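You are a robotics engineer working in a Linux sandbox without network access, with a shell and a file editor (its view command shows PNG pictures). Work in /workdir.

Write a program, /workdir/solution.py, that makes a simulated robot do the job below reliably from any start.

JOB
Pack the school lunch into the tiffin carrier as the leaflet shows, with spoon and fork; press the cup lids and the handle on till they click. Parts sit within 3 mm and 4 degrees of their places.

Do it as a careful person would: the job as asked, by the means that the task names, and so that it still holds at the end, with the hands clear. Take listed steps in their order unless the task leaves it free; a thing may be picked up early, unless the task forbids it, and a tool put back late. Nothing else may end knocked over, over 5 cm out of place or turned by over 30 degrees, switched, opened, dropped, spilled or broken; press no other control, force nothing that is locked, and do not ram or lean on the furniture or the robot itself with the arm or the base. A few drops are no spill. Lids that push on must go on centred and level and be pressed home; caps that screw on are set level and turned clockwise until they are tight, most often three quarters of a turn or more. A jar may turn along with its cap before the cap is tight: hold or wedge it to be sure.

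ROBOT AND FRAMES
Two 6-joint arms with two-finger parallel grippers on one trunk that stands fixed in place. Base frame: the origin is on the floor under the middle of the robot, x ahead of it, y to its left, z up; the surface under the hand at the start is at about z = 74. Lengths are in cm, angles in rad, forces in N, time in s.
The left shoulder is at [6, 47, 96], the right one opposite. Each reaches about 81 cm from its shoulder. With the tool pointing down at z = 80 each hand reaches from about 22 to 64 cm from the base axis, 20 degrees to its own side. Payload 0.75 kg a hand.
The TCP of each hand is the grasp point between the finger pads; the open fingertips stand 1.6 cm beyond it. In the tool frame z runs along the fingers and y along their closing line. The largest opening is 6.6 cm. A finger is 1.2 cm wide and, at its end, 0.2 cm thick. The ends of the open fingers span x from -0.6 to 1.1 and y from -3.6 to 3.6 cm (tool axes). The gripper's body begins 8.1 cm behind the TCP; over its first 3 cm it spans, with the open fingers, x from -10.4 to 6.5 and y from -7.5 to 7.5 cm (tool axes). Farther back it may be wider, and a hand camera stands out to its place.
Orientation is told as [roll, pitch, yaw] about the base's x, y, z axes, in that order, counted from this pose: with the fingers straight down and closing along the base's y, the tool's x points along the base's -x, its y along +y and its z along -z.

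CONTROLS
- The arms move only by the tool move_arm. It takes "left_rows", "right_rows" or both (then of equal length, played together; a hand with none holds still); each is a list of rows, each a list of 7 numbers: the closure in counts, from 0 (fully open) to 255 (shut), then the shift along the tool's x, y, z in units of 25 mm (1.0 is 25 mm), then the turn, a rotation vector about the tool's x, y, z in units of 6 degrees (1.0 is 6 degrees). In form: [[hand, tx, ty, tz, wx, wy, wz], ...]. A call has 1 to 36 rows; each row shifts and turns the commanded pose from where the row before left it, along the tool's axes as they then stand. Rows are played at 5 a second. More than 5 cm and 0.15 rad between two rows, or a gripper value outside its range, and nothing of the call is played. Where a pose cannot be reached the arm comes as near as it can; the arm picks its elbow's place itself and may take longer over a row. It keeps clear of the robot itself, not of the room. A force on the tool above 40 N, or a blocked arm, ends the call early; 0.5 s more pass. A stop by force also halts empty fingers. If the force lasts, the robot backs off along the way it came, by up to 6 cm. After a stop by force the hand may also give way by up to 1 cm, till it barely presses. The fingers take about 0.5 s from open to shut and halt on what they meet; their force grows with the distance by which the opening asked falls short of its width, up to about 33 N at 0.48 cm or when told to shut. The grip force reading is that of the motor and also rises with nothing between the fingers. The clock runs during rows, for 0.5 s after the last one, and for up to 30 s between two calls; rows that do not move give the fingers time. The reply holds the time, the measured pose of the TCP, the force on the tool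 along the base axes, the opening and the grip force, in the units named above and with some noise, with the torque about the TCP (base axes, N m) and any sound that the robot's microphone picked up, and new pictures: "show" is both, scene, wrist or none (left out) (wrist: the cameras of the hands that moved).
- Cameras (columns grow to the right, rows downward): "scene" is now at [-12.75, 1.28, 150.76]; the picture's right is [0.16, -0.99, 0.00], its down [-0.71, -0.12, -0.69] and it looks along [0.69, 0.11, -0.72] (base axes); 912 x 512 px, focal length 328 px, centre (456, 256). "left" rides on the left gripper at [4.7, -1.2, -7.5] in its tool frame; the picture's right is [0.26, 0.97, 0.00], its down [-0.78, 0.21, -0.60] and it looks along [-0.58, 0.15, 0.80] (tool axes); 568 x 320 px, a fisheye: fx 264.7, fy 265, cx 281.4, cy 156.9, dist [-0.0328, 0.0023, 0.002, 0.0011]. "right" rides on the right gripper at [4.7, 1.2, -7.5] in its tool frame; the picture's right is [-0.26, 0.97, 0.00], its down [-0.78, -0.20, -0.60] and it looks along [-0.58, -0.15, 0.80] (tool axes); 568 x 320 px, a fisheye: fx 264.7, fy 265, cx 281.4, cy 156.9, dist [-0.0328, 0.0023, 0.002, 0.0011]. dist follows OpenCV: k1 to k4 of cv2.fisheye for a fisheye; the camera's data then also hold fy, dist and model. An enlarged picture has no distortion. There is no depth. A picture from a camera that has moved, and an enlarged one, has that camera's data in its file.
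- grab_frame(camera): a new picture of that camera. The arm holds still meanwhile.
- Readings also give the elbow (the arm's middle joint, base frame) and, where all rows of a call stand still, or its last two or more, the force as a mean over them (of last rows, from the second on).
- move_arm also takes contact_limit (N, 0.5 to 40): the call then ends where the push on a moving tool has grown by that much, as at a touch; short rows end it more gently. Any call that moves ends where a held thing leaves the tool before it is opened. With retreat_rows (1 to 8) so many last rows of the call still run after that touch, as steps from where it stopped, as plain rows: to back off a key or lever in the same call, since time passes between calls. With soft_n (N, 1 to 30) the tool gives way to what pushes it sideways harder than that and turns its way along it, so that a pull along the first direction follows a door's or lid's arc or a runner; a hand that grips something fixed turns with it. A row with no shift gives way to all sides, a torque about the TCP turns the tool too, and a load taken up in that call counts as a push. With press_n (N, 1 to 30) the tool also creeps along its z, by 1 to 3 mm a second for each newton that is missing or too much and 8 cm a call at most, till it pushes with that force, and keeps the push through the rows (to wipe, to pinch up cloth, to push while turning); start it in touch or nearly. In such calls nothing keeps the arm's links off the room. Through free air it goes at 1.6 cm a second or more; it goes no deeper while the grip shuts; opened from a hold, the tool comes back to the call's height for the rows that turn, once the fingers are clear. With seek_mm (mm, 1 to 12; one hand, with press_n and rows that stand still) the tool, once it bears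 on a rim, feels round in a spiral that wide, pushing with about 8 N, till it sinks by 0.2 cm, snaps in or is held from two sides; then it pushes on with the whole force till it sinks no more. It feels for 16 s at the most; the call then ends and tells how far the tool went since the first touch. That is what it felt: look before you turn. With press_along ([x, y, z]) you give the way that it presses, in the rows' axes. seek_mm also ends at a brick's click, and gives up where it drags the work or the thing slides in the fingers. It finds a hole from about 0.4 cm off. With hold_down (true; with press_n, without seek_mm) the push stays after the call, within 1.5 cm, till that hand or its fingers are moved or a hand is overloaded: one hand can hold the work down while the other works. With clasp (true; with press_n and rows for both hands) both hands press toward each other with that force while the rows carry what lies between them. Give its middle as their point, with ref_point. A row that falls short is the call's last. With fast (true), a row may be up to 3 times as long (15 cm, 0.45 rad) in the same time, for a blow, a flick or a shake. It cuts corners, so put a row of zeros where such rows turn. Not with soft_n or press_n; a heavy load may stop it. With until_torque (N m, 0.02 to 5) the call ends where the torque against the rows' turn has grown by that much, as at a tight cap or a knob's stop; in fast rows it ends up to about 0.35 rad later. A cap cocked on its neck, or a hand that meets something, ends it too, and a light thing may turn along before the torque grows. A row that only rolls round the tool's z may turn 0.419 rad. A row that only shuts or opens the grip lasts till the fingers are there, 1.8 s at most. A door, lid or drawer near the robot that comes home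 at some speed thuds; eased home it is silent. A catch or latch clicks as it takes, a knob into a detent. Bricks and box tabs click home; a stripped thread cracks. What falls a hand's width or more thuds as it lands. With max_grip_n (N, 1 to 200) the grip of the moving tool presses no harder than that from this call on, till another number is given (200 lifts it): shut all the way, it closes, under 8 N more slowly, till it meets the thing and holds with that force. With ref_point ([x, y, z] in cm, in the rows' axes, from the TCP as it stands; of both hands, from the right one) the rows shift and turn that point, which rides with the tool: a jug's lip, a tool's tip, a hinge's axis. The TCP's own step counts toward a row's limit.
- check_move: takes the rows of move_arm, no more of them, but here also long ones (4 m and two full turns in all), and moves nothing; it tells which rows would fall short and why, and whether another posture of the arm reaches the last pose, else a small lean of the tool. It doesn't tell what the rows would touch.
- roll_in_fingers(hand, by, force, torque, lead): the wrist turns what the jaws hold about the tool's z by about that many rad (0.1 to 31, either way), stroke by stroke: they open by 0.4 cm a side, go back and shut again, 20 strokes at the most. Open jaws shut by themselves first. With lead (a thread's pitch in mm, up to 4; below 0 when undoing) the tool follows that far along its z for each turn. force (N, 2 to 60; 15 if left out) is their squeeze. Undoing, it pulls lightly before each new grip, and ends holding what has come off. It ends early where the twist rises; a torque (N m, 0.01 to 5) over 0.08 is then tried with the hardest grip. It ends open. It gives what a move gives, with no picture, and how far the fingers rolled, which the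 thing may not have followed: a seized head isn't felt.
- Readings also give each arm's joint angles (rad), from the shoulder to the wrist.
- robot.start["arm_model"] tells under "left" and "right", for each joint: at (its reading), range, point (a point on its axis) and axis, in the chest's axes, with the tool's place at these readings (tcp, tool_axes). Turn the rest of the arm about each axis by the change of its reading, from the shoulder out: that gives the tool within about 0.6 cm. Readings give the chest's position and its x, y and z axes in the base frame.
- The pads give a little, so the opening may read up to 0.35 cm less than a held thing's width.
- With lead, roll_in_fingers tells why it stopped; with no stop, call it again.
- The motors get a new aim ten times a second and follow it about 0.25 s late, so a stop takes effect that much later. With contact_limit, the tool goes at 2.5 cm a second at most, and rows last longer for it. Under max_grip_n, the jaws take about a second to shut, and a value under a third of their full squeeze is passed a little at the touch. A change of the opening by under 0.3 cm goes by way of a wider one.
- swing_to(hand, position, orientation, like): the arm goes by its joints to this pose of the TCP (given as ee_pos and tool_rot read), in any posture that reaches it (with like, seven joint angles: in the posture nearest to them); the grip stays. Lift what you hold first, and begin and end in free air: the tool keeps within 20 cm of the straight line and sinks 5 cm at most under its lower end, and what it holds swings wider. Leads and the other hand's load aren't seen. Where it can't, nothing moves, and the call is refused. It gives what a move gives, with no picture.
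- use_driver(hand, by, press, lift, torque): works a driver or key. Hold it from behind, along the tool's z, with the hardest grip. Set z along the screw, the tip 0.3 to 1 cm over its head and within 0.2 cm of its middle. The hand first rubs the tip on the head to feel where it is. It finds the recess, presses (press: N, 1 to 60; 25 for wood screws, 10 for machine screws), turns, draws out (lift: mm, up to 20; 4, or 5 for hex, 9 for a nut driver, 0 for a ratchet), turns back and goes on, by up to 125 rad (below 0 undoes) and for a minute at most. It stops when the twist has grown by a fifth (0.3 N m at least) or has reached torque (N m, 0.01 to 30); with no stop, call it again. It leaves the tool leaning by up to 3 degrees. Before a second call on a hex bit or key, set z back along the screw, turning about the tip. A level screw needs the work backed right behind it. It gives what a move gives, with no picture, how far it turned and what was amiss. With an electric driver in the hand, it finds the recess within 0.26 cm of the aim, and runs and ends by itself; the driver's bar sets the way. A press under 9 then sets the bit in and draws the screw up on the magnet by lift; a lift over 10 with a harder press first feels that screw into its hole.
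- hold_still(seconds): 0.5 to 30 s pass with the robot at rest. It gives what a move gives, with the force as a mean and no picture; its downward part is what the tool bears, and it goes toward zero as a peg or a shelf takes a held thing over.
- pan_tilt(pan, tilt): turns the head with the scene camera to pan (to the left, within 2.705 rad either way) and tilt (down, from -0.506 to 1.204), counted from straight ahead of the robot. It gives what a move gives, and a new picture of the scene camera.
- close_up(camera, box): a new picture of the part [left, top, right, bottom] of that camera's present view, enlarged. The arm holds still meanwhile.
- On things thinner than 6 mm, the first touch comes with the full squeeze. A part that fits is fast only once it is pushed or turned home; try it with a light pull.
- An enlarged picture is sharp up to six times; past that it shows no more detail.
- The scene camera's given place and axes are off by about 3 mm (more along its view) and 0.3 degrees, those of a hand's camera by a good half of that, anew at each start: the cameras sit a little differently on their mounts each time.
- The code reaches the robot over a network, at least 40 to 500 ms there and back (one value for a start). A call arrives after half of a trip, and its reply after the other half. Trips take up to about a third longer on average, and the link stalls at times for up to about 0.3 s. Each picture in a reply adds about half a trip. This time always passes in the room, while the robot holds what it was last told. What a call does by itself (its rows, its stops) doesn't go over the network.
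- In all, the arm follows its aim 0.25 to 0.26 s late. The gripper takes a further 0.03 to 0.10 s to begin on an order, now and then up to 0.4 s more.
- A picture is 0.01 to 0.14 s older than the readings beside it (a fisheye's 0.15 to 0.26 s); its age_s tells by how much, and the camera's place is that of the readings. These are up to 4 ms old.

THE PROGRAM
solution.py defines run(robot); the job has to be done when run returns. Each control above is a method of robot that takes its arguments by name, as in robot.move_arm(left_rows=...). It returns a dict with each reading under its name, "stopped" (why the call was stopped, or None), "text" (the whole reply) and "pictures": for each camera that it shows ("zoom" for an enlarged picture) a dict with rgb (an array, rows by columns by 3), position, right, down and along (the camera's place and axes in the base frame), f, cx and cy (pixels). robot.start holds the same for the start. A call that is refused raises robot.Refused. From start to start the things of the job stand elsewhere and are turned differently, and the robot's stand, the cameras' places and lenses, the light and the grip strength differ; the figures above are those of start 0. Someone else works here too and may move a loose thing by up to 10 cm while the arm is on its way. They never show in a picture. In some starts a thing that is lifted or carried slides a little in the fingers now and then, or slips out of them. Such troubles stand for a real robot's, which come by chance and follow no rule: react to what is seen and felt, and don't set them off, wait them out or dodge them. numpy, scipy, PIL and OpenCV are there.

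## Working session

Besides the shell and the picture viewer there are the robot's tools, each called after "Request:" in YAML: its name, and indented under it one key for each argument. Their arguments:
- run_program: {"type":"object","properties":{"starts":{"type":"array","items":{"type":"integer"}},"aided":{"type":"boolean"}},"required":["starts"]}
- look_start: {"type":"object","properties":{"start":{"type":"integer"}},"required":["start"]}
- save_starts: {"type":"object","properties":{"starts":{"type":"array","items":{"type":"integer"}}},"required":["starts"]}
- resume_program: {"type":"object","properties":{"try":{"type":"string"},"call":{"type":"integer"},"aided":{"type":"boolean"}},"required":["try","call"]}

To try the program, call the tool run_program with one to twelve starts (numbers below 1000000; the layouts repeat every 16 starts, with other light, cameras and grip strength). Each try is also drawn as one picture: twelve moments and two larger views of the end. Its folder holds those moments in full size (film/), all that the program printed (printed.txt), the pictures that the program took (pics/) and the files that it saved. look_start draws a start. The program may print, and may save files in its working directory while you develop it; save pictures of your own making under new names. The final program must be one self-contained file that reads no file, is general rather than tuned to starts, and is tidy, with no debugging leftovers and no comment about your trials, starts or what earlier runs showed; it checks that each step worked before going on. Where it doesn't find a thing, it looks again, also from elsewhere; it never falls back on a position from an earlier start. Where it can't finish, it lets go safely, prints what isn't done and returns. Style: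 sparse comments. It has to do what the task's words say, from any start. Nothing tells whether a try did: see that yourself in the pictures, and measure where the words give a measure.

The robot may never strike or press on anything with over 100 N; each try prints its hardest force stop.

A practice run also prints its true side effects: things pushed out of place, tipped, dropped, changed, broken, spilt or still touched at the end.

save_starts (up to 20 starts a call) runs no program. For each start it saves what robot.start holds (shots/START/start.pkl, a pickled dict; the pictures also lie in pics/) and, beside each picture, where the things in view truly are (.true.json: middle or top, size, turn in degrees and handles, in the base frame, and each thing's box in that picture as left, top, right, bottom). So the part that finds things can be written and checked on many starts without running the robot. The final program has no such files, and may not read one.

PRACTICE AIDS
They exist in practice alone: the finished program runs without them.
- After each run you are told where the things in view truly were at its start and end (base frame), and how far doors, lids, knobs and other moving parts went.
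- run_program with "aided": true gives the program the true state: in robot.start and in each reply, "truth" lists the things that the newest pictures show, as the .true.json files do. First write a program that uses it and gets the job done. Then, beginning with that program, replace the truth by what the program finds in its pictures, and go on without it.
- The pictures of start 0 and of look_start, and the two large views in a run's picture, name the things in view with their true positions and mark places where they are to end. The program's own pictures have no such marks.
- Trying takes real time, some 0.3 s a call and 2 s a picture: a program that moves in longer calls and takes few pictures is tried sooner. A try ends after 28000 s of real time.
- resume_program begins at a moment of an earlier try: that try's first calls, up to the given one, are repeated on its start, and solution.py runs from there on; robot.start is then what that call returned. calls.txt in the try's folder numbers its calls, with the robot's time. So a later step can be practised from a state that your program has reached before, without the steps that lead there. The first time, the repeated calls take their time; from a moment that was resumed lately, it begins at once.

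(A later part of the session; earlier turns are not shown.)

```bash
cd /workdir; cat src/g_plan.py
```

```text
# ---------------------------------------------------------------- planning

NO = -np.inf
CRUISE = 6.5
AROUND = tuple(range(0, 360, 10))
LEVERS = np.array([55, 55, 42, 14, 21, 12])
RANDOM = np.random.default_rng(0)


class Grip(NamedTuple):
    """How a kind of thing is pinched: where, how deep, from which sides, and with what force and play of the fingers."""
    z: float
    depth: float
    widths: tuple
    leans: tuple
    force: float = 200
    loose: float = 0.8
    angles: tuple = AROUND
    out: float = 0.0
    roll: float = 0.0
    cost: float = 0.0
    ahead: float = 0.0


def both(*leans):
    return *leans, *(-lean for lean in leans if lean)


def skimming(z, widths):
    """Grips on the edges of a piece that lies flat, at its head or its stem: a corner of each fingertip goes down to the table."""
    spots = [(z, widths, lean) for lean in (33, 36, 39, 42, 45, 50, 55, 65)]
    spots += [(z, (0.25, 1.1), lean) for z in (7.5, 4.5) for lean in (65, 80, 90, 100, 115)]
    return [Grip(z, (widths[0] / 2 - 0.1 - 0.62 * abs(np.cos(np.radians(lean)))) / np.sin(np.radians(lean)), widths, both(lean),
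                 angles=(0, 180), cost=1.5 + abs(90 - lean) / 25) for z, widths, lean in spots]


RIM = [Grip(4.6, 1.0, (0.3, 0.3), both(0, 15, 30, 45), out=out) for out in (5.78, -5.78)]
CUP = [Grip(2.65, 0.55, (4.4, 4.4), both(0, 8, 13, 17, 21, 25, 40), 12, 0.35)]
STEEP = both(0, 15, 30, 33, 36, 39, 42, 45, 48, 51, 55, 60, 65, 75)
GRIPS = {"noodle tin": RIM, "plain tin": RIM, "divided tin": RIM, "stew cup": CUP, "sauce cup": CUP,
         "egg": [Grip(1.75, 0.45, (5.1, 4.1), both(0, 6, 10, 14, 18, 25, 35, 41, 45, 50), 7, 0.4, (0, 90, 180, 270)),
                 Grip(1.6, 0.45, (5.1, 4.1), both(0, 15, 25, 30, 35, 40, 45, 55), 7, 0.4, cost=0.9)],
         "cup lid": [Grip(0.95, 0.4, (5.0, 5.0), both(0, 8, 14, 20, 30, 40), 12, 0.4)],
         "closed cup": [Grip(3.4, 0.4, (5.0, 5.0), both(0, 8, 14, 20, 30), 12, 0.4)],
         "fritter": [Grip(1.6, 0.25, (3.35, 3.35), (15, 18, 22), 7, 0.35),
                     Grip(1.6, 0.25, (3.35, 3.35), (11, -15, -22, *both(0, 8, 30, 40, 50)), 7, 0.35, cost=0.6),
                     Grip(1.45, -0.15, (3.3, 3.3), (20, 25, 30), 7, 0.35, ahead=0.9, cost=1.2),
                     Grip(1.45, -0.2, (3.2, 3.2), (25, 30), 7, 0.35, ahead=1.05, cost=1.5),
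                     Grip(1.45, -0.2, (3.15, 3.15), (25, 30), 7, 0.35, ahead=1.15, cost=2.0),
                     Grip(1.45, -0.45, (3.2, 3.2), (15, 18, 20), 7, 0.35, ahead=0.7, cost=1.7),
                     Grip(1.45, -0.55, (3.15, 3.15), (11, 15, 18, 20), 7, 0.35, ahead=0.7, cost=2.3)],
         "frame": [Grip(16.5, 1.0, (0.3, 1.8), both(0, 15, 30, 45, 60), angles=(90, 270), out=out) for out in (POST, -POST)],
         "lid": [Grip(2.2, 0.45, (2.6, 2.6), both(0, 15, 30, 40, 50))],
         "handle": [Grip(4.0, 0.8, (1.6, 1.6), both(0, 15, 30, 40), angles=(0, 180), roll=roll, cost=2 * abs(roll))
                    for roll in both(0, 0.2, 0.4, 0.6)]
         + [Grip(4.0, 0.3, (1.6, 1.6), both(0, 15, 30), loose=3.6, angles=(0, 180), roll=roll, cost=3 * abs(roll))
            for roll in both(1.35, 1.45)],
         "spoon": [Grip(10.9, 0.7, (0.5, 2.8), STEEP, angles=(0, 180), cost=0.5),
                   Grip(11.6, 0.8, (0.5, 2.8), STEEP, loose=0.6, angles=(90, 270)), *skimming(10.2, (0.5, 2.8))],
         "fork": [Grip(10.9, 0.7, (0.25, 2.2), STEEP, angles=(0, 180), cost=0.5),
                  Grip(11.9, 0.7, (0.25, 2.2), STEEP, angles=(0, 180), cost=0.7),
                  Grip(11.9, 0.7, (0.25, 2.2), STEEP, loose=0.6, angles=(90, 270)), *skimming(10.6, (0.25, 2.2))]}


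class Hold:
    """One way to pinch a thing: the tool's pose in the thing's frame, and the gap of the fingers on it and before it."""
    back = 3.2

    def __init__(self, grip, lean, angle, play):
        lean, angle = np.radians([lean, angle])
        self.grip = grip
        self.tool = (turn(2, angle) @ shift(0, grip.out, grip.z) @ turn(0, grip.roll) @ turn(1, lean) @ DOWN
                     @ shift(grip.ahead - 0.3, 0, grip.depth - TIP))
        self.width = np.hypot(grip.widths[0] * np.sin(angle), grip.widths[1] * np.cos(angle))
        self.wide = min(FULL_GAP, self.width + play)

    def as_found(self, grip, slack=0.3):
        """The hold itself, or a copy that is put right if the thing sits otherwise in the fingers."""
        change = untwist(grip @ self.tool)
        if np.linalg.norm(change[:3]) < slack and np.linalg.norm(change[3:]) < 0.05:
            return self
        hold = copy.copy(self)
        hold.tool = inv(grip)
        return hold

    def approach(self, pose):
        """The tool's poses on the way to a thing: aloft, just before it, and on it."""
        near = pose @ self.tool @ shift(z=-self.back)
        return [shift(z=max(0, TABLE + CRUISE + TIP - near[2, 3])) @ near, near, pose @ self.tool]


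class Space:
    """What an arm has to keep clear of."""

    def __init__(self, world, arm, ignore=(), more=(), give=0.0):
        self.arm, self.give, self.wall, self.snags = arm, give, world.wall, world.snags
        world.loads()
        dots = [thing.dots() for thing in world.things if thing is not arm.load and thing not in ignore]
        for other in world.arms:
            if other is not arm:
                dots += [apply(pose, LIMB_DOTS if solid in (UPPER_ARM, FOREARM) else solid.corners) for solid, pose in other.body()]
        self.dots = np.vstack([world.clutter, *dots, *more]).astype(np.float32)
        self.tall = self.dots[self.dots[:, 2] > TABLE + 8]

    def room(self, q, gap):
        """How far the arm keeps from everything, less an allowance that grows behind the fingertips."""
        arm, solid = self.arm, self.arm.solid(gap)
        _, wrist, T = (arm.base(arm.errors) @ frame for frame in arm.chain(q + arm.errors[:6]))
        corners = apply(T, solid.corners)
        rooms = [3.0, (np.minimum(corners[:, 2] - TABLE, self.wall - corners[:, 1]) - 0.02 * (TIP - solid.corners[:, 2])).min(),
                 np.maximum(corners[:, 0] - 19, corners[:, 2] - 100).min()]
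        local = apply(inv(T), self.dots)
        local = local[(np.abs(local - [-2.4, 0, -10]) < [12, 11, 14.6]).all(1)]
        if len(local):
            rooms.append((solid.distance(local) - 0.02 * np.maximum(TIP - local[:, 2], 0)).min())
        if len(self.tall) and wrist[2, 3] < 114:
            rooms.append(FOREARM.distance(apply(inv(wrist), self.tall)).min())
        return min(rooms) + self.give

    def room_for(self, shape, pose):
        """How far a thing at this pose keeps from everything."""
        local = apply(inv(pose), self.dots)
        local = local[(np.abs(local - UP * shape.height / 2) < [shape.radius + 3, shape.radius + 3, shape.height / 2 + 3]).all(1)]
        return min(shape.hull.distance(local).min(initial=3.0), self.wall - apply(pose, shape.corners)[:, 1].max())

    def ease(self, stops):
        """A mark for a string of tool poses and gaps: 0 at best, NO if one is out of reach or touches."""
        joints = [self.arm.joints(T, max(0.17, 0.3 - self.give)) for T, _ in stops]
        if any(q is None for q in joints) or np.abs(np.diff(joints, axis=0)).max() > 1.0:
            return NO
        room = 1.0
        for q, (_, gap) in zip(joints, stops):
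            room = min(room, self.room(q, gap))
            if room < 0.03:
                return NO
        strain = max(0.6 * max(0, 0.6 + self.arm.crook - q[2]) + max(0, 0.55 - q[4]) + 0.05 * abs(q[3]) + 0.02 * abs(q[5])
                     for q in joints)
        snags = sum(np.linalg.norm(untwist(inv(snag) @ stops[0][0]) / np.repeat([2.5, 0.45], 3)) < 1 for snag in self.snags)
        return 0.136 - 0.15 / (room + 0.1) - strain - 0.5 * snags

    def upright(self, q):
        """Joint angles with the same wrist, at which a load that may spill stands upright."""
        arm = self.arm
        if not arm.load or arm.load.kind in ("spoon", "fork", "handle", "fritter"):
            return q
        wrist = arm.pose(q) @ shift(z=-arm.hand)
        up = (wrist @ arm.grip)[:3, 2]
        excess = max(0, np.arccos(np.clip(up[2], -1, 1)) - max(0.12, lean_of(arm.load.pose)))
        wrist[:3, :3] = cv2.Rodrigues(unit(np.cross(up, UP)) * excess)[0] @ wrist[:3, :3]
        return arm.joints(wrist @ shift(z=arm.hand), 0.2)

    def route(self, goal, gap, margin):
        """A free path of joint angles to the goal, and the room at each of its points; None if none is found."""
        arm, start = self.arm, self.arm.read_joints()

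        def measure(q):
            T = arm.pose(q)
            room, low = self.room(q, gap), apply(T, (0, 0, TIP))[2]
            if arm.load:
                room, low = min(room, self.room_for(arm.load.shape, T @ arm.grip)), apply(T @ arm.grip, arm.load.shape.corners)[:, 2].min()
            return T[:3, 3], room, low

        ends = [measure(start), measure(goal)]

        def walk(a, b):
            """As much of the direct way as is free."""
            way = []
            for share in np.linspace(0, 1, int(np.abs((b - a) * LEVERS).max() / 1.3) + 2)[1:]:
                q = b if share == 1 else self.upright(a + (b - a) * share)
                if q is None or np.abs(q - (way[-1][0] if way else a)).max() > 0.3:
                    return way, False
                place, room, low = measure(q)
                near = [(far, *end[1:]) for end in ends for far in [np.linalg.norm(place - end[0])] if far < 12]
                if (room < min([margin] + [tight - 0.25 * abs(tight) - 0.03 + 0.05 * margin * far for far, tight, _ in near])
                        or low < min([TABLE + CRUISE] + [end[2] for end in near]) - 0.6):
                    return way, False
                way.append((q, room))
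            return way, True

        trees = [[[start]], [[goal]]]
        corners = [start, goal] if walk(start, goal)[1] else None
        for tries in range(400):
            if corners:
                break
            scatter = min(1, 0.3 + tries / 60) * np.array([0.25, 0.35, 0.35, 0.5, 0.35, 0.6])
            aim = self.upright(start + (goal - start) * RANDOM.random() + scatter * (RANDOM.normal(size=6) - [0, 0.6, 0, 0, 0, 0]))
            branches = []
            for tree in trees if tries % 2 else trees[::-1]:
                if aim is None or not arm.easy(aim):
                    break
                branch = min(tree, key=lambda branch: np.linalg.norm((branch[-1] - aim) * LEVERS))
                way, whole = walk(branch[-1], aim)
                if not way:
                    break
                aim = way[-1][0] if whole else way[len(way) * 2 // 3][0]
                tree.append(branch + [aim])
                branches.append(tree[-1])
            else:
                if whole:
                    out, back = branches if tries % 2 else branches[::-1]
                    corners = out + back[-2::-1]
        if not corners:
            return None
        path, at = [], 0
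        while at < len(corners) - 1:
            for to in range(len(corners) - 1, at, -1):
                way, whole = walk(corners[at], corners[to])
                if whole:
                    break
            path += way + [(corners[to], 1.0)] * (not whole)
            at = to
        return [q for q, _ in path], np.array([room for _, room in path])


class Entry(NamedTuple):
    """How a part gets to its place: from how high and from which sides, how deep it is guided, how far it may fall,
    and by what share it follows the part beneath where that is off the frame's axis."""
    rise: float
    sides: tuple = ()
    guide: float = 0.0
    drops: tuple = (0,)
    follows: float = 0.55
    clicks: bool = False


class Place:
    """Where a kind of thing is to stand: on the table, or in the frame and on the part in the place `base`.
    It is let go with the given tilt."""

    def __init__(self, kind, offset, entry, frame=None, base=None, tilt=np.eye(4)):
        self.kind, self.offset, self.frame, self.base, self.entry, self.tilt = kind, offset, frame, base, entry, tilt
        self.yaws = np.linspace(0, 2 * np.pi, SHAPES[kind].turns or len(AROUND), endpoint=False)
        self.thing = None
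        self.filled = self.checked = self.near = False
        self.tries, self.astray = 0, np.zeros(2)

    @property
    def pose(self):
        if not self.frame:
            return self.offset
        base, drift = self.base, np.eye(4)
        if base and base.filled:
            off = inv(self.frame.pose @ base.offset) @ base.thing.pose
            drift = flat(*self.entry.follows * np.array([*off[:2, 3], 0, base.thing.shape.askew(yaw_of(off))]))
        return self.frame.pose @ drift @ self.offset

    def close_by(self, thing):
        """The place as a thing enters it that is nearly there already; None for a thing that is farther off."""
        aside, height, lean, askew = self.error(thing)
        if aside > 0.8 or abs(height) > self.entry.guide + 0.6 or max(lean, abs(askew)) > 0.3:
            return None
        place = copy.copy(self)
        place.yaws, place.near = [yaw_of(inv(self.pose) @ thing.pose) - askew], True
        rise, drops = (0.35, (0, 0.2)) if self.entry.drops[0] else (self.entry.guide + 0.7, self.entry.drops)
        place.entry = self.entry._replace(rise=rise, sides=(), drops=drops)
        return place

    def error(self, thing):
        """How far the thing's middle is aside and above its place, and how far it leans and is turned."""
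        T, shape = inv(self.pose) @ thing.pose, thing.shape
        middle = apply(T, UP * shape.height / 2) - UP * shape.height / 2
        return np.hypot(*middle[:2]), middle[2], lean_of(T), shape.askew(yaw_of(T))

    def holds(self, thing):
        """Whether the thing sits well enough; the more tries it has taken, the less is asked beyond what the job does."""
        aside, height, lean, askew = self.error(thing)
        if self.entry.guide:
            return height + lean * min(thing.shape.radius, 5.8) < 0.35 + 0.1 * self.entry.guide and abs(askew) < 0.045 + 0.1 * (self.entry.guide > 1)
        leeway = 0.29 if self.entry.drops[0] else 0.18 + 0.02 * self.tries + 0.06 * self.checked
        return aside < leeway and max(lean, abs(askew)) < 0.055 + 0.01 * self.checked

    def touch(self, handle, eye):
        """Learns from a handle that rests on a post's tip how far it is from where it seems along the eye's line of sight."""
        low = self.entry.guide - apply(inv(self.pose) @ handle.pose, [(-POST, 0, 0), (POST, 0, 0)])[:, 2].max()
        sight = apply(inv(self.pose), eye)
        self.astray = np.clip(low, -0.4, 0.4) * sight[:2] / sight[2]

    def way(self, yaw, side, drop):
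        """The thing's poses on the way in."""
        over = self.pose @ shift(z=self.entry.rise)
        poses = [over @ shift(*side)] * bool(side) + [over, self.pose @ shift(z=drop)]
        return [pose @ self.tilt @ turn(2, yaw) for pose in poses]

    def rest(self, yaw=0.0):
        """The thing's pose once it has been let go."""
        return self.pose @ (self.tilt if self.kind in CUTLERY else np.eye(4)) @ turn(2, yaw)

    def sides(self, space):
        """The offsets from which the thing can come in, each high enough to pass over what stands there."""
        def free(side):
            poses = (self.pose @ shift(*np.multiply(side, share) + UP * self.entry.rise) for share in (1, 0.8, 0.6, 0.4))
            return all(space.room_for(SHAPES[self.kind], pose) > room for pose, room in zip(poses, (0.7, 0.5, 0.2, 0.1)))
        raised = [[(*side, z) for z in (0.4, 3, 8)] for side in self.entry.sides]
        return [next(filter(free, heights), heights[1]) for heights in raised] or [()]

    def best(self, space, hold):
        """The best mark, and the yaw, side and drop that give it."""
        best, loose = (NO, None), hold.width + hold.grip.loose
        for drop, yaw, side in itertools.product(self.entry.drops, self.yaws, self.sides(space)):
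            if self.entry.drops[0] - drop > best[0]:
                way = yaw, side, drop
                tools = [pose @ hold.tool for pose in self.way(*way)]
                stops = [(tools[-1], loose), (tools[-1] @ shift(z=-hold.back), loose),
                         ((tools[-1] + tools[-2]) / 2, hold.width), *((T, hold.width) for T in tools[-2::-1])]
                best = max(best, (space.ease(stops) + self.entry.drops[0] - drop, way), key=first)
        return best


def choose_hold(space, thing, place=None, pose=None, lift=CRUISE, marks=None):
    """The best mark, and the hold that gives it, for taking a thing from `pose` to a place."""
    pose, marks = thing.pose if pose is None else pose, {} if marks is None else marks
    plays = (0.55,) if place and place.near or thing.kind in FOOD and pose[2, 3] > TABLE + 1.2 else (0.55, 1.8)
    options = [(0.007 * abs(lean) + grip.cost + 0.5 * (play < 1), lean, play, grip)
               for grip in GRIPS[thing.kind] for lean in grip.leans for play in plays]
    best = NO, None
    for cost, lean, play, grip in sorted(options):
        if -cost <= best[0]:
            break
        picks = []
        for angle in grip.angles:
            hold = Hold(grip, lean, angle, play)
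            stops = [(T, hold.wide) for T in hold.approach(pose)[::-1]] + [(shift(z=lift) @ pose @ hold.tool, hold.width)]
            picks.append((space.ease(stops), angle, hold))
        for mark, angle, hold in sorted(picks, key=first, reverse=True):
            if mark - cost <= best[0]:
                break
            key = place and (grip, lean, angle % (360 // len(place.yaws)))
            if key not in marks:
                marks[key] = place.best(space, hold)[0] if place else 0
            best = max(best, (mark - cost + marks[key], hold), key=first)
    return best
```

```bash
cd /workdir; cat src/h_job.py | sed -n 1,330p
```

```text
# ---------------------------------------------------------------- handling

PARKED = {"left": (30, 46, 112), "right": (30, -35, 105)}
# Poses from which a hand's camera sees the table: place, yaw, and lean about the base's y and x.
LOOKOUTS = {"left": [(27, 45, 100, -0.5, -0.6, -0.1), (54, 32, 99, 1.8, 0.6, -0.4), (54, 29, 102, 1.7, -0.6, -0.3),
                     (47, 19, 100, 1.2, 0.6, 0.3), (44, 26, 99, -1.6, -0.4, -0.4), (45, 43, 100, -2.0, 0.6, -0.5),
                     (44, 15, 100, -2.0, 0.5, 0.4), (27, 9, 100, -0.3, -0.5, 0.4)],
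            "right": [(32, -9, 99, 0.1, -0.5, 0.2), (48, -14, 103, -0.3, 0.6, 0.5), (36, -14, 100, 1.4, 0.0, 0.5),
                      (30, 2, 102, 2.3, -0.6, 0.1), (31, -13, 100, 1.8, 0.6, -0.4), (28, -20, 100, 2.5, -0.4, -0.3)]}
# Offsets at which a part that lands on a rim feels for its opening.
FEELERS = (0, 0), (0, 0), (0.15, 0), (-0.15, 0), (0, 0.18), (0, -0.18), (0.17, 0.17), (-0.17, -0.17), (0.17, -0.17), (-0.17, 0.17)
GRIP_SPREAD = np.array([0.15, 0.1, 0.15, 0.012, 0.02, 0.012])
STACKED = Entry(1.2, ((0, 5), (0, -5)), 0.6, follows=0.3)
STOOD = Entry(4.6, (), 3.0, (0, 0.6, 1.2))
PUSHES = 8, 14, 20, 26, 32
# A grip that lets a spoon or fork turn in the fingers as its slot guides it.
LIGHT = 5
# The farthest from the left shoulder that the frame can be packed.
HANDY = 58.5


class Hands:
    """Taking things and putting them down."""

    def __init__(self, robot):
        self.link = Link(robot)
        self.arms = self.left, self.right = Arm(self.link, "left"), Arm(self.link, "right")
        self.world = World(self.link, self.arms)

    def travel(self, arm, T, gap=None):
        """Takes the hand through free air to a pose; empty fingers go to the gap where they have room for that."""
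        goal, space = arm.joints(arm.reaching(T), 0.12), Space(self.world, arm)
        if gap is not None and min(space.room(goal, width) for width in np.linspace(arm.gap, gap, 4)[:3]) < 0:
            self.park(arm)
            arm.open(gap)
            gap = None
        route = next(filter(None, (space.route(goal, arm.gap, margin) for margin in (1.4, 0.6, 0.2))), None)
        if not route:
            raise Trouble(f"there is no free way for the {arm.side} arm")
        arm.way_out = []
        arm.follow(route[0], np.clip(1.5 * route[1], 0.8, 3.5))
        arm.nudge = np.eye(4)
        if gap is not None:
            arm.open(gap)

    def park(self, arm):
        T = flat(*PARKED[arm.side]) @ DOWN
        if np.linalg.norm(arm.pose()[:3, 3] - T[:3, 3]) > 6:
            self.travel(arm, T)

    def lookouts(self, arm):
        """Takes the hand to each of its lookouts that is free."""
        if arm is self.left and self.world.open_tin() and self.overlook(arm, self.world.open_tin()):
            yield
        for x, y, z, yaw, pitch, roll in LOOKOUTS[arm.side]:
            T = flat(x, y, z, yaw) @ turn(1, pitch) @ turn(0, roll) @ DOWN
            if arm.joints(T) is not None and Space(self.world, arm).room(arm.joints(T), arm.gap) > 2:
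                self.travel(arm, T)
                yield

    def pointing(self, arm, thing, back, gap, leans):
        """The handiest pose in which the fingers point down at a thing from this far back; None if there is none."""
        space, top = Space(self.world, arm, [thing]), level(thing.pose) @ shift(z=thing.shape.height)
        tools = [top @ turn(2, np.radians(yaw)) @ turn(1, lean) @ DOWN @ shift(-0.27, 0, -TIP - back) for yaw in AROUND for lean in leans]
        marks = [space.ease([(T, gap), (T @ shift(z=-2), gap)]) - 4 * T[2, 2] + 0.1 * T[:3, 0] @ arm.pose()[:3, 0] for T in tools]
        return tools[np.argmax(marks)] if max(marks) > NO else None

    def overlook(self, arm, thing):
        """Takes the open hand to where its camera has a clear view of a thing, if it can."""
        T = self.pointing(arm, thing, 5.5, FULL_GAP, (0, 0.25, -0.25, 0.5, -0.5))
        if T is not None:
            self.travel(arm, T, FULL_GAP)
        return T is not None

    def take(self, arm, thing, hold, lift=CRUISE):
        world = self.world
        world.snags.append(thing.pose @ hold.tool)
        self.travel(arm, hold.approach(thing.pose)[0], hold.wide)
        if world.refresh(arm, [world.hand(arm), world.scene()]) or thing.lost:
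            raise Trouble("something has been moved")
        aloft, near, _ = hold.approach(thing.pose)
        arm.way_out, arm.hold = [aloft], hold
        if np.linalg.norm(untwist(inv(arm.pose()) @ near)[:3]) > 0.5:
            arm.move(near)
        views, group = world.close_views(arm, thing), world.standing(thing)
        world.fit(arm, views, [group], 0.2)
        if group.shows() and not still_there(views, group, world.things):
            group.undo()
            thing.lost = True
            raise Trouble(f"the {thing.kind} is not where it was")
        near, on = map(arm.reaching, hold.approach(thing.pose)[1:])
        lifted = arm.reaching(shift(z=lift) @ on)
        arm.way_out.append(near)
        arm.settle(near, close=0.15, height=0.4, lean=0.03, yaw=0.03)
        arm.move(on, 1.0, False)
        if arm.miss(on)[2] < -0.6:
            raise Trouble(f"the fingers met something at the {thing.kind}")
        arm.settle(on, close=0.12, height=0.12, lean=0.025, yaw=0.025, tries=3)
        if lift < CRUISE and arm.miss(on)[2] < -0.28:
            raise Trouble(f"the fingers met something at the {thing.kind}")
        if thing.kind in CUTLERY and thing.lies():
            arm.move(shift(z=-0.35) @ on, 0.5, False)
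        arm.shut(hold.grip.force)
        if not -0.55 < arm.gap - hold.width < 0.35:
            raise Trouble(f"the {thing.kind} is not between the fingers")
        arm.load, arm.grip, thing.packed = thing, inv(arm.pose()) @ thing.pose, False
        arm.grip[1, 3] = inv(hold.tool)[1, 3]
        arm.way_out = [lifted]
        arm.move(lifted)
        self.sight(arm)
        world.snags.pop()

    def sight(self, arm, about=(), reach=0.5):
        """Measures how the load sits in the fingers, and where the things about it are."""
        world, load = self.world, arm.load
        world.loads()
        views = world.close_views(arm, load)
        doubtful = []
        for doubt, reach in ((1, reach), (4, 0.7), (8, 1.4)):
            held = Loose([load], GRIP_SPREAD * (doubt if load in doubtful else 1), arm.pose())
            groups = [world.standing(thing, 0.12 * (doubt if thing in doubtful else 1)) for thing in about]
            if load.kind in CUTLERY:
                held = Loose([load], np.r_[[held.spread[0]] * 3, [held.spread[4]] * 2, 0.002], load.pose @ shift(z=arm.hold.grip.z))
            world.fit(arm, views, [held, *groups], reach)
            doubtful = [group.things[0] for group in (held, *groups)
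                        if group.support < 0.5 and group.shows() or np.abs(group.errors / group.spread).max() > 2.5]
            if not doubtful:
                return
        for group in groups:
            if group.support < 0.35 and group.shows():
                group.undo()
                group.things[0].lost = True
                raise Trouble(f"the {group.things[0].kind} is not where it was")
        if held.support < 0.25:
            raise Slipped(f"the {load.kind} is not in the fingers")

    def bring(self, arm, pose, point=(0, 0, 0), **limits):
        """Takes the load straight to a pose, with care for where its `point` is."""
        T = arm.carrying(pose)
        if np.abs(arm.miss(T)[:3]).max() > 0.3:
            arm.move(T, 1.0)
        arm.settle(T, apply(arm.grip, point), **limits)

    def way_in(self, arm, place):
        arm.hold = arm.hold.as_found(arm.grip, 0.08 if place.entry.drops[0] else 0.3)
        return next(filter(None, (place.best(Space(self.world, arm, give=give), arm.hold)[1] for give in (0, 0.15))), None)

    def keep_clear(self, arm, pose):
        """Makes sure that the hand still has room with its load at this pose, if that has slid."""
        planned, arm.hold = arm.hold, arm.hold.as_found(arm.grip)
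        if arm.hold is not planned and Space(self.world, arm, give=0.2).room(arm.joints(arm.carrying(pose)), arm.gap) < 0:
            raise Trouble(f"the {arm.load.kind} has slid in the fingers")

    def footing(self, place):
        """The things by which a place is found."""
        things = place.frame, place.frame is self.world.frame() and self.world.open_tin(), place.base and place.base.thing
        return [thing for thing in dict.fromkeys(things) if thing and thing is not place.thing]

    def put(self, arm, place, way):
        world, thing, entry = self.world, arm.load, place.entry
        about, place.astray = self.footing(place), np.zeros(2)
        if not place.near:
            self.travel(arm, arm.carrying(place.way(*way)[0]))
            if not about and world.refresh(arm, [world.hand(arm), world.scene()]):
                raise Trouble("something has been moved")
            self.sight(arm, about)
            self.keep_clear(arm, place.way(*way)[-1])
            for pose in place.way(*way)[:-1]:
                self.bring(arm, pose, close=0.12, height=0.25)
        arm.way_out = [arm.carrying(place.way(*way)[-2])]
        if not any(self.lower(arm, place, way, about, aside) for aside in FEELERS[:6 if entry == STACKED else None]):
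            if entry != STACKED:
                raise Trouble(f"the {thing.kind} does not go into its place")
            # It may sit otherwise in the fingers than it seems: it is set down as it is, to be looked at and taken anew.
            arm.move(arm.carrying(place.way(*way)[-1] @ shift(z=0.3)), 0.5, False)
        if entry.clicks:
            arm.shut(200)
            self.push(arm, thing, arm.grip[:3, 3])
        world.loads()
        thing.packed, arm.load = place.frame is world.frame(), None
        thing.pose = place.rest(way[0])
        arm.way_out = [arm.pose(arm.goal) @ shift(z=-arm.hold.back)]
        arm.open(arm.gap + arm.hold.grip.loose + 0.2)
        arm.move(arm.way_out.pop(), 1.0)

    def lower(self, arm, place, way, about, aside):
        """Lowers the load into its place; lifts it again and tells so if it lands on a rim."""
        entry, aside = place.entry, aside - place.astray

        def pose(z):
            return shift(*place.pose[:3, :3] @ (*aside, z)) @ place.way(*way[:2], 0)[-1]

        def descend(z, speed):
            T = arm.carrying(pose(z))
            arm.move(T, speed, False)
            return z - arm.miss(T, arm.grip[:3, 3])[2]

        hover = min(entry.rise, max(entry.guide + 0.35, way[2] + 0.7))
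        if about:
            self.bring(arm, pose(hover), close=0.15, height=0.25)
            self.sight(arm, about, 0.25)
            self.keep_clear(arm, pose(way[2]))
        if entry.guide:
            self.bring(arm, pose(hover), close=0.07, yaw=0.012 if entry.guide > 1 else 0.025)
        if entry.guide > 1:
            reached = descend(entry.guide - 0.9, 0.4)
            self.sight(arm, about, 0.4)
            _, height, lean, _ = place.error(arm.load)
            if entry.clicks and reached > entry.guide - 0.45:
                place.touch(arm.load, self.world.whole.eye)
            if max(reached, height) > entry.guide - 0.45 or lean > 0.06:
                arm.move(shift(z=1.4) @ arm.pose(arm.goal))
                return False
        if entry.guide > 2:
            arm.shut(LIGHT)
            if any(descend(z, 0.5) > max(z + 0.6, 1.5) for z in np.arange(entry.guide - 2, way[2] + 0.5, -1)):
                arm.move(arm.carrying(pose(hover)), 0.7)
                arm.shut(arm.hold.grip.force)
                return False
        if about and not entry.guide:
            self.bring(arm, pose(way[2] + 0.05), close=0.08, height=0.12, yaw=0.025, tries=6 if way[2] > 0.5 else 3)
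        elif descend(way[2] - 0.25 * (not way[2]), 0.5) > 0.6 * entry.guide > 0:
            arm.move(arm.carrying(pose(hover)))
            return False
        return True

    def push(self, arm, thing, point):
        """Pushes down, harder and harder, till the thing clicks home."""
        for arm.push, arm.push_point in itertools.product(PUSHES, [point]):
            if self.link.clicked:
                break
            arm.send([arm.command(arm.goal)])
        arm.push = 0
        arm.send([arm.command(arm.goal)])
        thing.clicked = self.link.clicked

    def press(self, arm, thing):
        """Presses a thing home with the fingertips."""
        T = self.pointing(arm, thing, 0, 0, (0, -0.2, 0.2))
        if T is None:
            raise Trouble(f"the {thing.kind} can't be reached to press it")
        self.travel(arm, shift(z=3) @ T, 0)
        arm.way_out = [shift(z=3) @ T]
        arm.move(shift(z=0.5) @ T)
        arm.settle(shift(z=0.5) @ T, (0.27, 0, TIP))
        self.link.clicked = False
        arm.move(shift(z=-0.3) @ T, 0.4, False)
        self.push(arm, thing, (0.27, 0, TIP))
        arm.move(arm.way_out.pop())

    def free_places(self, thing, turned=True):
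        """Free places on the table, the handiest first; for an upright spoon or fork, the free slots of the stand."""
        world, shape, chosen = self.world, thing.shape, []
        others = [other for other in world.things if other is not thing]
        if thing.kind in CUTLERY and not thing.lies():
            slots = [Place(thing.kind, offset, STOOD, stand) for stand in world.all("stand") for offset in SLOTS]
            return [slot for slot in slots if all(apart(slot.pose, piece.pose) > 2 for piece in others if piece.kind in CUTLERY)]
        taken = cKDTree(np.vstack([world.clutter] + [other.dots() for other in others])[:, :2])
        spots = np.stack(np.meshgrid(np.arange(30, 62.0), np.arange(-8, 58.0), TABLE + 0.4), -1).reshape(-1, 3)
        for other in others:
            spots = spots[other.shape.hull.distance(apply(inv(other.pose), spots)) > 0]
        reach, moved, to_frame = (np.linalg.norm((spots - point)[:, :2], axis=1)
                                  for point in (self.left.shoulder, thing.pose[:3, 3], world.frame().pose[:3, 3]))
        costs = 0.25 * np.maximum(reach - 48, 0) + 0.05 * moved
        costs += 99 * (reach > HANDY - 2) if thing.kind == "frame" else 0.5 * np.maximum(16 - to_frame, 0)
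        # A handle that was taken on its side is let go on the edge of its plate, and rights itself.
        tilt = LIES[thing.kind] if thing.kind in CUTLERY else shift(z=0.5) @ turn(0, 0.35) if thing.lies() else np.eye(4)
        footprint, options = np.unique((apply(tilt, shape.dots) * [2, 2, 0]).round(), axis=0) / 2, []
        turns = 1 if thing.lies() else shape.turns
        for yaw in np.arange(0, 2 * np.pi / turns, np.pi / 4) if turns and turned else [yaw_of(thing.pose)]:
            dots = (spots[:, None] + apply(turn(2, yaw), footprint))[..., :2]
            room = np.min([taken.query(dots, distance_upper_bound=4)[0], dots[..., 0] - 26, world.wall - dots[..., 1]], axis=(0, 2))
            options += [(cost - min(free, 4), yaw, *spot[:2]) for cost, free, spot in zip(costs, room, spots) if free > 1.2 and cost < 9]
        for _, yaw, x, y in sorted(options):
            if all(np.hypot(x - other[1], y - other[2]) > 4 or yaw != other[0] for other in chosen):
                chosen.append((yaw, x, y))
        entry = Entry(CRUISE, drops=(0, 0.5, 1.0) if thing.kind in CUTLERY else (0,))
        return [Place(thing.kind, flat(x, y, yaw=yaw), entry, tilt=tilt) for yaw, x, y in chosen[:30]]

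    def set_down(self, arm):
        for place in self.free_places(arm.load):
            way = self.way_in(arm, place)
            if way:
                return self.put(arm, place, way)
        raise GiveUp(f"there is no room to set the {arm.load.kind} down")

    def takers(self, thing, stack=(), give=0.0, least=NO):
        """The spaces of the arms that can get at a thing."""
        spaces = (Space(self.world, arm, [thing], stack, give) for arm in self.arms)
        return [space for space in spaces if choose_hold(space, thing)[0] > least]

    def relay(self, thing, place=None, direct=NO, stack=()):
        """Sets a thing down where the left hand can take it to its place past the stack, and tells whether it did so:
        not if there is no way with a better mark than the direct one. A thing with no place isn't turned."""
        best, marks, later = (direct,), {}, Space(self.world, self.left, [thing], stack)
        takers = self.takers(thing) or self.takers(thing, give=0.3)
        for tried, stop in enumerate(self.free_places(thing, bool(place)) if takers else []):
            stop.yaws = stop.yaws if place else [0]
            onward = choose_hold(later, thing, place, stop.rest(), marks=marks)[0] if place else -0.2 * tried
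            for space in takers if onward > best[0] else []:
                mark, hold = choose_hold(space, thing, stop)
                best = max(best, (mark + onward, space.arm, hold, stop), key=first)
            if tried >= (9 if thing.shape.turns else 2) and best[0] > NO:
                break
        if best[0] == direct:
            return False
        _, arm, hold, stop = best
        if arm is self.right:
            self.park(self.left)
        self.take(arm, thing, hold)
        way = self.way_in(arm, stop)
        if not way:
            raise Trouble(f"the {thing.kind} sits badly in the fingers")
        self.put(arm, stop, way)
        self.park(self.right)
        return True

    def back_off(self, arm, slipped):
        """Gets the hand out of a tight spot, and gives up a load that is gone."""
        arm.push = 0
        if arm.load and (slipped or arm.gap < arm.hold.width - 0.7):
            self.world.loads()
            arm.load.lost, arm.load = True, None
        if arm.way_out and not arm.load and arm.hold:
            arm.open(max(arm.gap, arm.hold.width + arm.hold.grip.loose))
        while arm.way_out:
            arm.move(arm.way_out.pop(), 1.0, False)
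        arm.anchor()
```

```bash
cd /workdir; cat src/h_job.py | sed -n 330,600p; cat dev/t102.py dev/t103.py dev/t97.py
```

```text
        arm.anchor()


# ---------------------------------------------------------------- the job

CAPPED = Entry(3.2, (), 0.9, follows=1, clicks=True)
DROPPED = Entry(5.5, drops=(0.6, 0.8, 1.0, 1.2, 1.5, 1.8))
SLOTTED = {out: Entry(6.6, ((1.8 * out, 0), (0.7 * out, 3), (0.7 * out, -3)), 5.0, (0, 0.6, 1.2, 2.0)) for out in (-1, 1)}
# What goes on what and where in the frame, in the leaflet's order; the frame's x runs through its posts.
LEAFLET = [("noodle tin", None, (0, 0, 0.4), STACKED),
           *(("egg", "noodle tin", (0, y, 3.2), Entry(3.3, drops=(0, 0.3))) for y in (2.5, -2.5)),
           ("plain tin", "noodle tin", (0, 0, 5.4), STACKED),
           *((cup, "plain tin", (x, 0, 6.2), Entry(5.5)) for cup, x in (("sauce cup", 2.73), ("stew cup", -2.73))),
           *(("cup lid", cup, (x, 0, 6.2 + CAP_SEAT), CAPPED) for cup, x in (("sauce cup", 2.73), ("stew cup", -2.73))),
           ("divided tin", "plain tin", (0, 0, 10.4), STACKED),
           *(("fritter", "divided tin", (x, y, 11.2), DROPPED) for y in (2.18, -2.18) for x in (2.18, -2.18)),
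           ("lid", "divided tin", (0, 0, 15.4), STACKED),
           ("handle", "lid", (0, 0, SHOULDER), Entry(2.7, (), 1.42, follows=0, clicks=True)),
           *((piece, None, (out * POCKET, 0, 8.5), SLOTTED[out]) for piece, out in (("spoon", -1), ("fork", 1)))]
TRIES = 10
POOR = -1.9


class Job(Hands):
    def __init__(self, robot):
        super().__init__(robot)
        self.places = []
        for kind, base, offset, entry in LEAFLET:
            base = next((place for place in self.places if place.kind == base), None)
            self.places.append(Place(kind, shift(*offset), entry, base=base))

    def begin(self):
        """Finds the things, and measures the errors of the arms and cameras on them."""
        world = self.world
        for arm in self.arms[::-1]:
            arm.swing(arm.joints(flat(*PARKED[arm.side]) @ DOWN))
        world.turn_head()
        views = [world.scene()]
        world.survey(views)
        for focus in itertools.product((36, 58), (-5, 22, 48), [TABLE]):
            if any(map(world.lacking, COUNTS)):
                world.survey([world.scene(np.array(focus), 4)])
        world.map_room()
        for arm in self.arms[::-1]:
            own = [world.hand(arm, calibrated=False) for _ in self.lookouts(arm)]
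            calibrate_roughly(arm, own, world.things)
            views += own
            self.park(self.right)
        adjust(views, [world.standing(thing, 1.0) for thing in world.things], cameras=[world.head, *self.arms], reach=0.8)
        for view in views[1:]:
            world.survey([view])
        missing = [kind for kind in COUNTS if world.lacking(kind) and kind != "tray"]
        if missing:
            raise GiveUp(f"I can't find: {', '.join(missing)}")
        world.sort_cutlery(views)
        world.map_room()
        frame = world.frame()
        frame.pose = flat(*frame.pose[:3, 3], wrap(yaw_of(frame.pose) + np.pi / 4, np.pi) - np.pi / 4)
        for place in self.places:
            place.frame = frame

    def search(self):
        """Looks for the lost things: from the head, then from the hands."""
        world = self.world

        def look(views):
            return all([world.find_again(thing, views) for thing in world.things if thing.lost])
        if not any(thing.lost for thing in world.things) or look([world.scene()]):
            return
        for arm in self.arms:
            self.park(arm)
        if look([world.scene()]) or look([world.scene(apply(world.frame().pose, UP * 8), 4)]):
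            return
        for arm in self.arms:
            if any(look([world.hand(arm)]) for _ in self.lookouts(arm)):
                return self.park(self.right)
            self.park(arm)
        needed = [thing.kind for thing in world.things if thing.lost and thing.kind not in ("tray", "stand")]
        if needed:
            raise GiveUp(f"I can't find: {', '.join(needed)}")
        for thing in world.things:
            thing.lost = False

    def make_way(self):
        """Fetches a frame that stands too far off, or a thing that the stack would shut in; tells whether it moved one."""
        frame, seen = self.world.frame(), set()
        if not self.world.riders(frame) and apart(frame.pose, shift(*self.left.shoulder)) > HANDY and self.relay(frame):
            return True
        for i, place in enumerate(self.places):
            stack = [Thing(lower.kind, lower.pose).dots() for lower in self.places[:i] if lower.entry == STACKED and not lower.filled]
            for thing in self.world.all(place.kind):
                if stack and thing not in seen and apart(thing.pose, frame.pose) < 20:
                    seen.add(thing)
                    if not self.takers(thing, stack, least=-1.2) and self.relay(thing, place, stack=stack):
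                        return True
        return False

    def fill(self, place):
        world, arm, goal = self.world, self.left, place
        if arm.load and arm.load is not place.thing:
            self.set_down(arm)
        if place.entry == STACKED and not place.thing and place.tries < TRIES / 2 and self.make_way():
            return
        if not arm.load:
            used = [other.thing for other in self.places if other is not place]
            things = [place.thing] if place.thing else [thing for thing in world.all(place.kind) if thing not in used]
            afresh = place.kind == "handle" and (things[0].lies() or things[0].pose[2, 3] > TABLE + 5)
            if afresh and self.relay(things[0], place):
                return
            goal = place.thing and place.close_by(place.thing) or place
            lift = CRUISE if goal is place else goal.entry.rise
            for give in (0, 0.13)[:2 if goal is not place or place.kind in CUTLERY else 1]:
                marks = {}
                mark, hold, thing = max(((*choose_hold(Space(world, arm, [thing], give=give), thing, goal, None, lift, marks), thing)
                                         for thing in things), key=first)
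                if hold:
                    break
            if not hold and goal is not place:
                print(f"The {place.kind} may be a little off, and the fingers can't get at it.")
                place.filled = thing.packed = True
                return
            if thing.kind == "fritter" and world.bed(thing) == ON_RIM and self.relay(thing, place):
                return
            if goal is place and (not hold or mark < POOR and thing.kind not in CUTLERY) and self.relay(thing, place, mark):
                return
            if not hold:
                raise GiveUp(f"the {thing.kind} is out of reach")
            try:
                self.take(arm, thing, hold, lift)
            finally:
                place.thing = arm.load or place.thing
        way = self.way_in(arm, goal) or goal is not place and (goal.yaws[0], (), 0.3)
        if not way:
            return self.set_down(arm)
        self.link.clicked = False
        self.put(arm, goal, way)
        place.filled, place.checked = True, False
        if place.entry.clicks:
            self.fasten(arm, place)
        self.inspect(arm, place)

    def fasten(self, arm, place):
        """Sees to it that a part has clicked home; a cup and its lid are one thing from then on."""
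        thing, place.filled = place.thing, False
        if not thing.clicked:
            self.measure(arm, [place])
            if thing.lost or place.error(thing)[0] > 0.4:
                raise Trouble(f"the {place.kind} is not on its seat")
            self.press(arm, thing)
        if not thing.clicked:
            self.measure(arm, [place])
            _, height, lean, _ = place.error(thing)
            if thing.lost or height > 0.2 or lean > 0.05:
                raise Trouble(f"the {place.kind} has not clicked")
            print(f"The {place.kind} is pressed home, though no click was heard.")
        place.filled = True
        if place.kind == "cup lid":
            cup = place.base.thing
            cup.kind, cup.shape = "closed cup", SHAPES["closed cup"]
            self.world.things.remove(thing)

    def measure(self, arm, places):
        """Fits the parts in these places anew; gives the places whose parts are off or don't show clearly."""
        world, things = self.world, [place.thing for place in places]
        for place, thing in zip(places, things):
            thing.pose = flat(*thing.pose[:2, 3], place.pose[2, 3], yaw_of(thing.pose))
        groups = [seated(place.thing, place.entry) for place in places]
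        views = world.close_views(arm, things[0])
        world.fit(arm, views, [world.standing(thing, 0.12) for thing in self.footing(places[0])] + groups, 0.5)
        doubtful = []
        for place, thing, group in zip(places, things, groups):
            clear = group.shows() and group.support > 0.5
            if not clear:
                group.undo()
            coloured = thing.kind in PATCHES and patch_share(views, thing.kind, thing.pose, set(world.things) - {thing}) > 0.45
            thing.lost = group.shows() and group.support < 0.38 and not coloured
            if thing.lost or not place.holds(thing) or not clear and place is places[0]:
                doubtful.append(place)
        return doubtful

    def inspect(self, arm, place):
        """Measures the part just placed and its neighbours in the open tin; what is off is to be placed again."""
        place = place.base if place.kind == "cup lid" else place
        places = [place] + [other for other in self.places if other.filled and other is not place
                            and not other.entry.guide and other.base is place.base and not place.entry.guide]
        if self.measure(arm, places) and self.overlook(arm, place.thing if place.entry.guide else place.base.thing):
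            self.measure(arm, places)
        for other in places:
            thing = other.thing
            other.filled = not thing.lost and (other.holds(thing) or thing.clicked)
            thing.packed = other.filled
            if other.filled:
                thing.pose = flat(*thing.pose[:2, 3], other.pose[2, 3], yaw_of(thing.pose))
                other.checked = True

    def attempt(self, step, *arguments):
        try:
            self.search()
            step(*arguments)
        except (Trouble, ValueError) as trouble:
            print(f"Trying again: {trouble}.")
            self.recover(trouble)

    def recover(self, trouble):
        for _ in range(3):
            try:
                for arm in self.arms:
                    self.back_off(arm, isinstance(trouble, Slipped))
                if self.right.load:
                    self.set_down(self.right)
                return self.park(self.right)
            except (Trouble, ValueError) as more:
                trouble = more

    def next_place(self):
        return next((place for place in self.places if not place.filled), None)

    def pack(self, place):
        place.tries += 1
        if place.tries > TRIES:
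            raise GiveUp(f"the {place.kind} does not get to its place")
        self.attempt(self.fill, place)

    def finish(self):
        for arm in self.arms:
            try:
                if arm.load:
                    self.set_down(arm)
                self.park(arm)
            except (Trouble, GiveUp) as why:
                print(f"The {arm.side} hand is not clear: {why}.")


def run(robot):
    job = Job(robot)
    try:
        job.begin()
        while job.next_place():
            job.pack(job.next_place())
    except (Trouble, GiveUp) as why:
        print(f"Stopping: {why}.")
    job.finish()
    left = [place.kind for place in job.places if not place.filled]
    print(f"Not packed: {', '.join(left)}." if left else "The lunch is packed.")
from t97 import *
J=ck('029_start73',493); W=J.world; t=W.all('lid')[0]; dry(J)
im=plan_view(W); Image.fromarray(im).save('/workdir/pics/a.png')
for a in J.arms:
  S=Space(W,a,[t]); print(a.side,apart(t.pose,shift(*a.shoulder)))
  for lean in (0,15,30,40,50,55,60,65):
    best=[]
    for sg in (1,-1):
      for ang in AROUND:
          h=Hold(GRIPS['lid'][0],lean*sg,ang,.55); A=h.approach(t.pose)+[shift(z=6.5)@t.pose@h.tool]
          qs=[a.joints(T,.12) for T in A]
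          if all(q is not None for q in qs): best.append((round(float(min(S.room(q,h.wide) for q in qs)),2),round(min(q[2]-a.crook for q in qs),2),sg,ang))
    print(lean,sorted(best)[::-1][:4])
from t97 import *
J=ck('029_start73',493); W=J.world; t=W.all('lid')[0]; dry(J); a=J.right
print(a.limits.T, a.errors, fmt(a.nudge), a.shoulder)
for lean in (30,35,40,45,50,55,60,65):
    h=Hold(GRIPS['lid'][0],-lean,30,.55); A=h.approach(t.pose)+[shift(z=6.5)@t.pose@h.tool]
    print(lean,[a.solve(inv(a.base(a.errors))@T) for T in A])
from lib import *
def fresh(J):
    "old checkpoints: new places"
    N=Job.__new__(Job); old=J.places; J.places=[]
    for (kind, base, offset, entry),o in zip(LEAFLET,old):
        base = next((place for place in J.places if place.kind == base), None)
        p=Place(kind, shift(*offset), entry, o.frame, base); p.thing,p.filled,p.checked,p.tries=o.thing,o.filled,o.checked,o.tries; J.places.append(p)
    return J
def dry(J):
    W=J.world
    for a in J.arms: q=a.joints(flat(*PARKED[a.side])@DOWN); a.goal=q; a.read_joints=(lambda q=q:q)
    def take(arm,thing,hold,*a): J.msg+='take %s z%.1f roll %.2f lean %.0f vert %.0f; '%(arm.side,hold.grip.z,hold.grip.roll,np.degrees(np.pi-lean_of(hold.tool)),np.degrees(np.pi-lean_of(thing.pose@hold.tool))); J.h=hold; J.t=thing
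    def put(arm,stop,way): J.t.pose=stop.rest(way[0]); J.msg+='put %s yaw %.0f; '%(stop.pose[:2,3],np.degrees(yaw_of(stop.pose)))
    J.take,J.put=take,put; J.way_in=lambda arm,stop:stop.best(Space(W,arm,[J.t]),J.h)[1]; J.park=lambda a:0; J.msg=''
def plan(J,t,P):
    W=J.world; J.msg=''; t0=time.time()
    m,h=choose_hold(Space(W,J.left,[t]),t,P) if t.kind!='handle' else (NO,None)
    if not h:
        ok=J.relay(t,P)
        if ok: m,h=choose_hold(Space(W,J.left,[t]),t,P)
    return J.msg+('then %.1f z%.1f lean %.0f'%(m,h.grip.z,np.degrees(np.pi-lean_of(h.tool))) if h else 'NONE')+' %.0fs'%(time.time()-t0)
if __name__=='__main__':
  for run,n,c,kind in (('027_start33',555,556,'handle'),('027_start38',573,574,'fork'),('027_start45',560,561,'spoon')):
    J=fresh(ck(run,n)); W=J.world; t=W.all(kind)[0]
    v=W.scene_view(picture(run,c)); print(W.find_again(t,[v]),t.middle())
    dry(J); print(run,plan(J,t,J.next_place()),flush=True)
```

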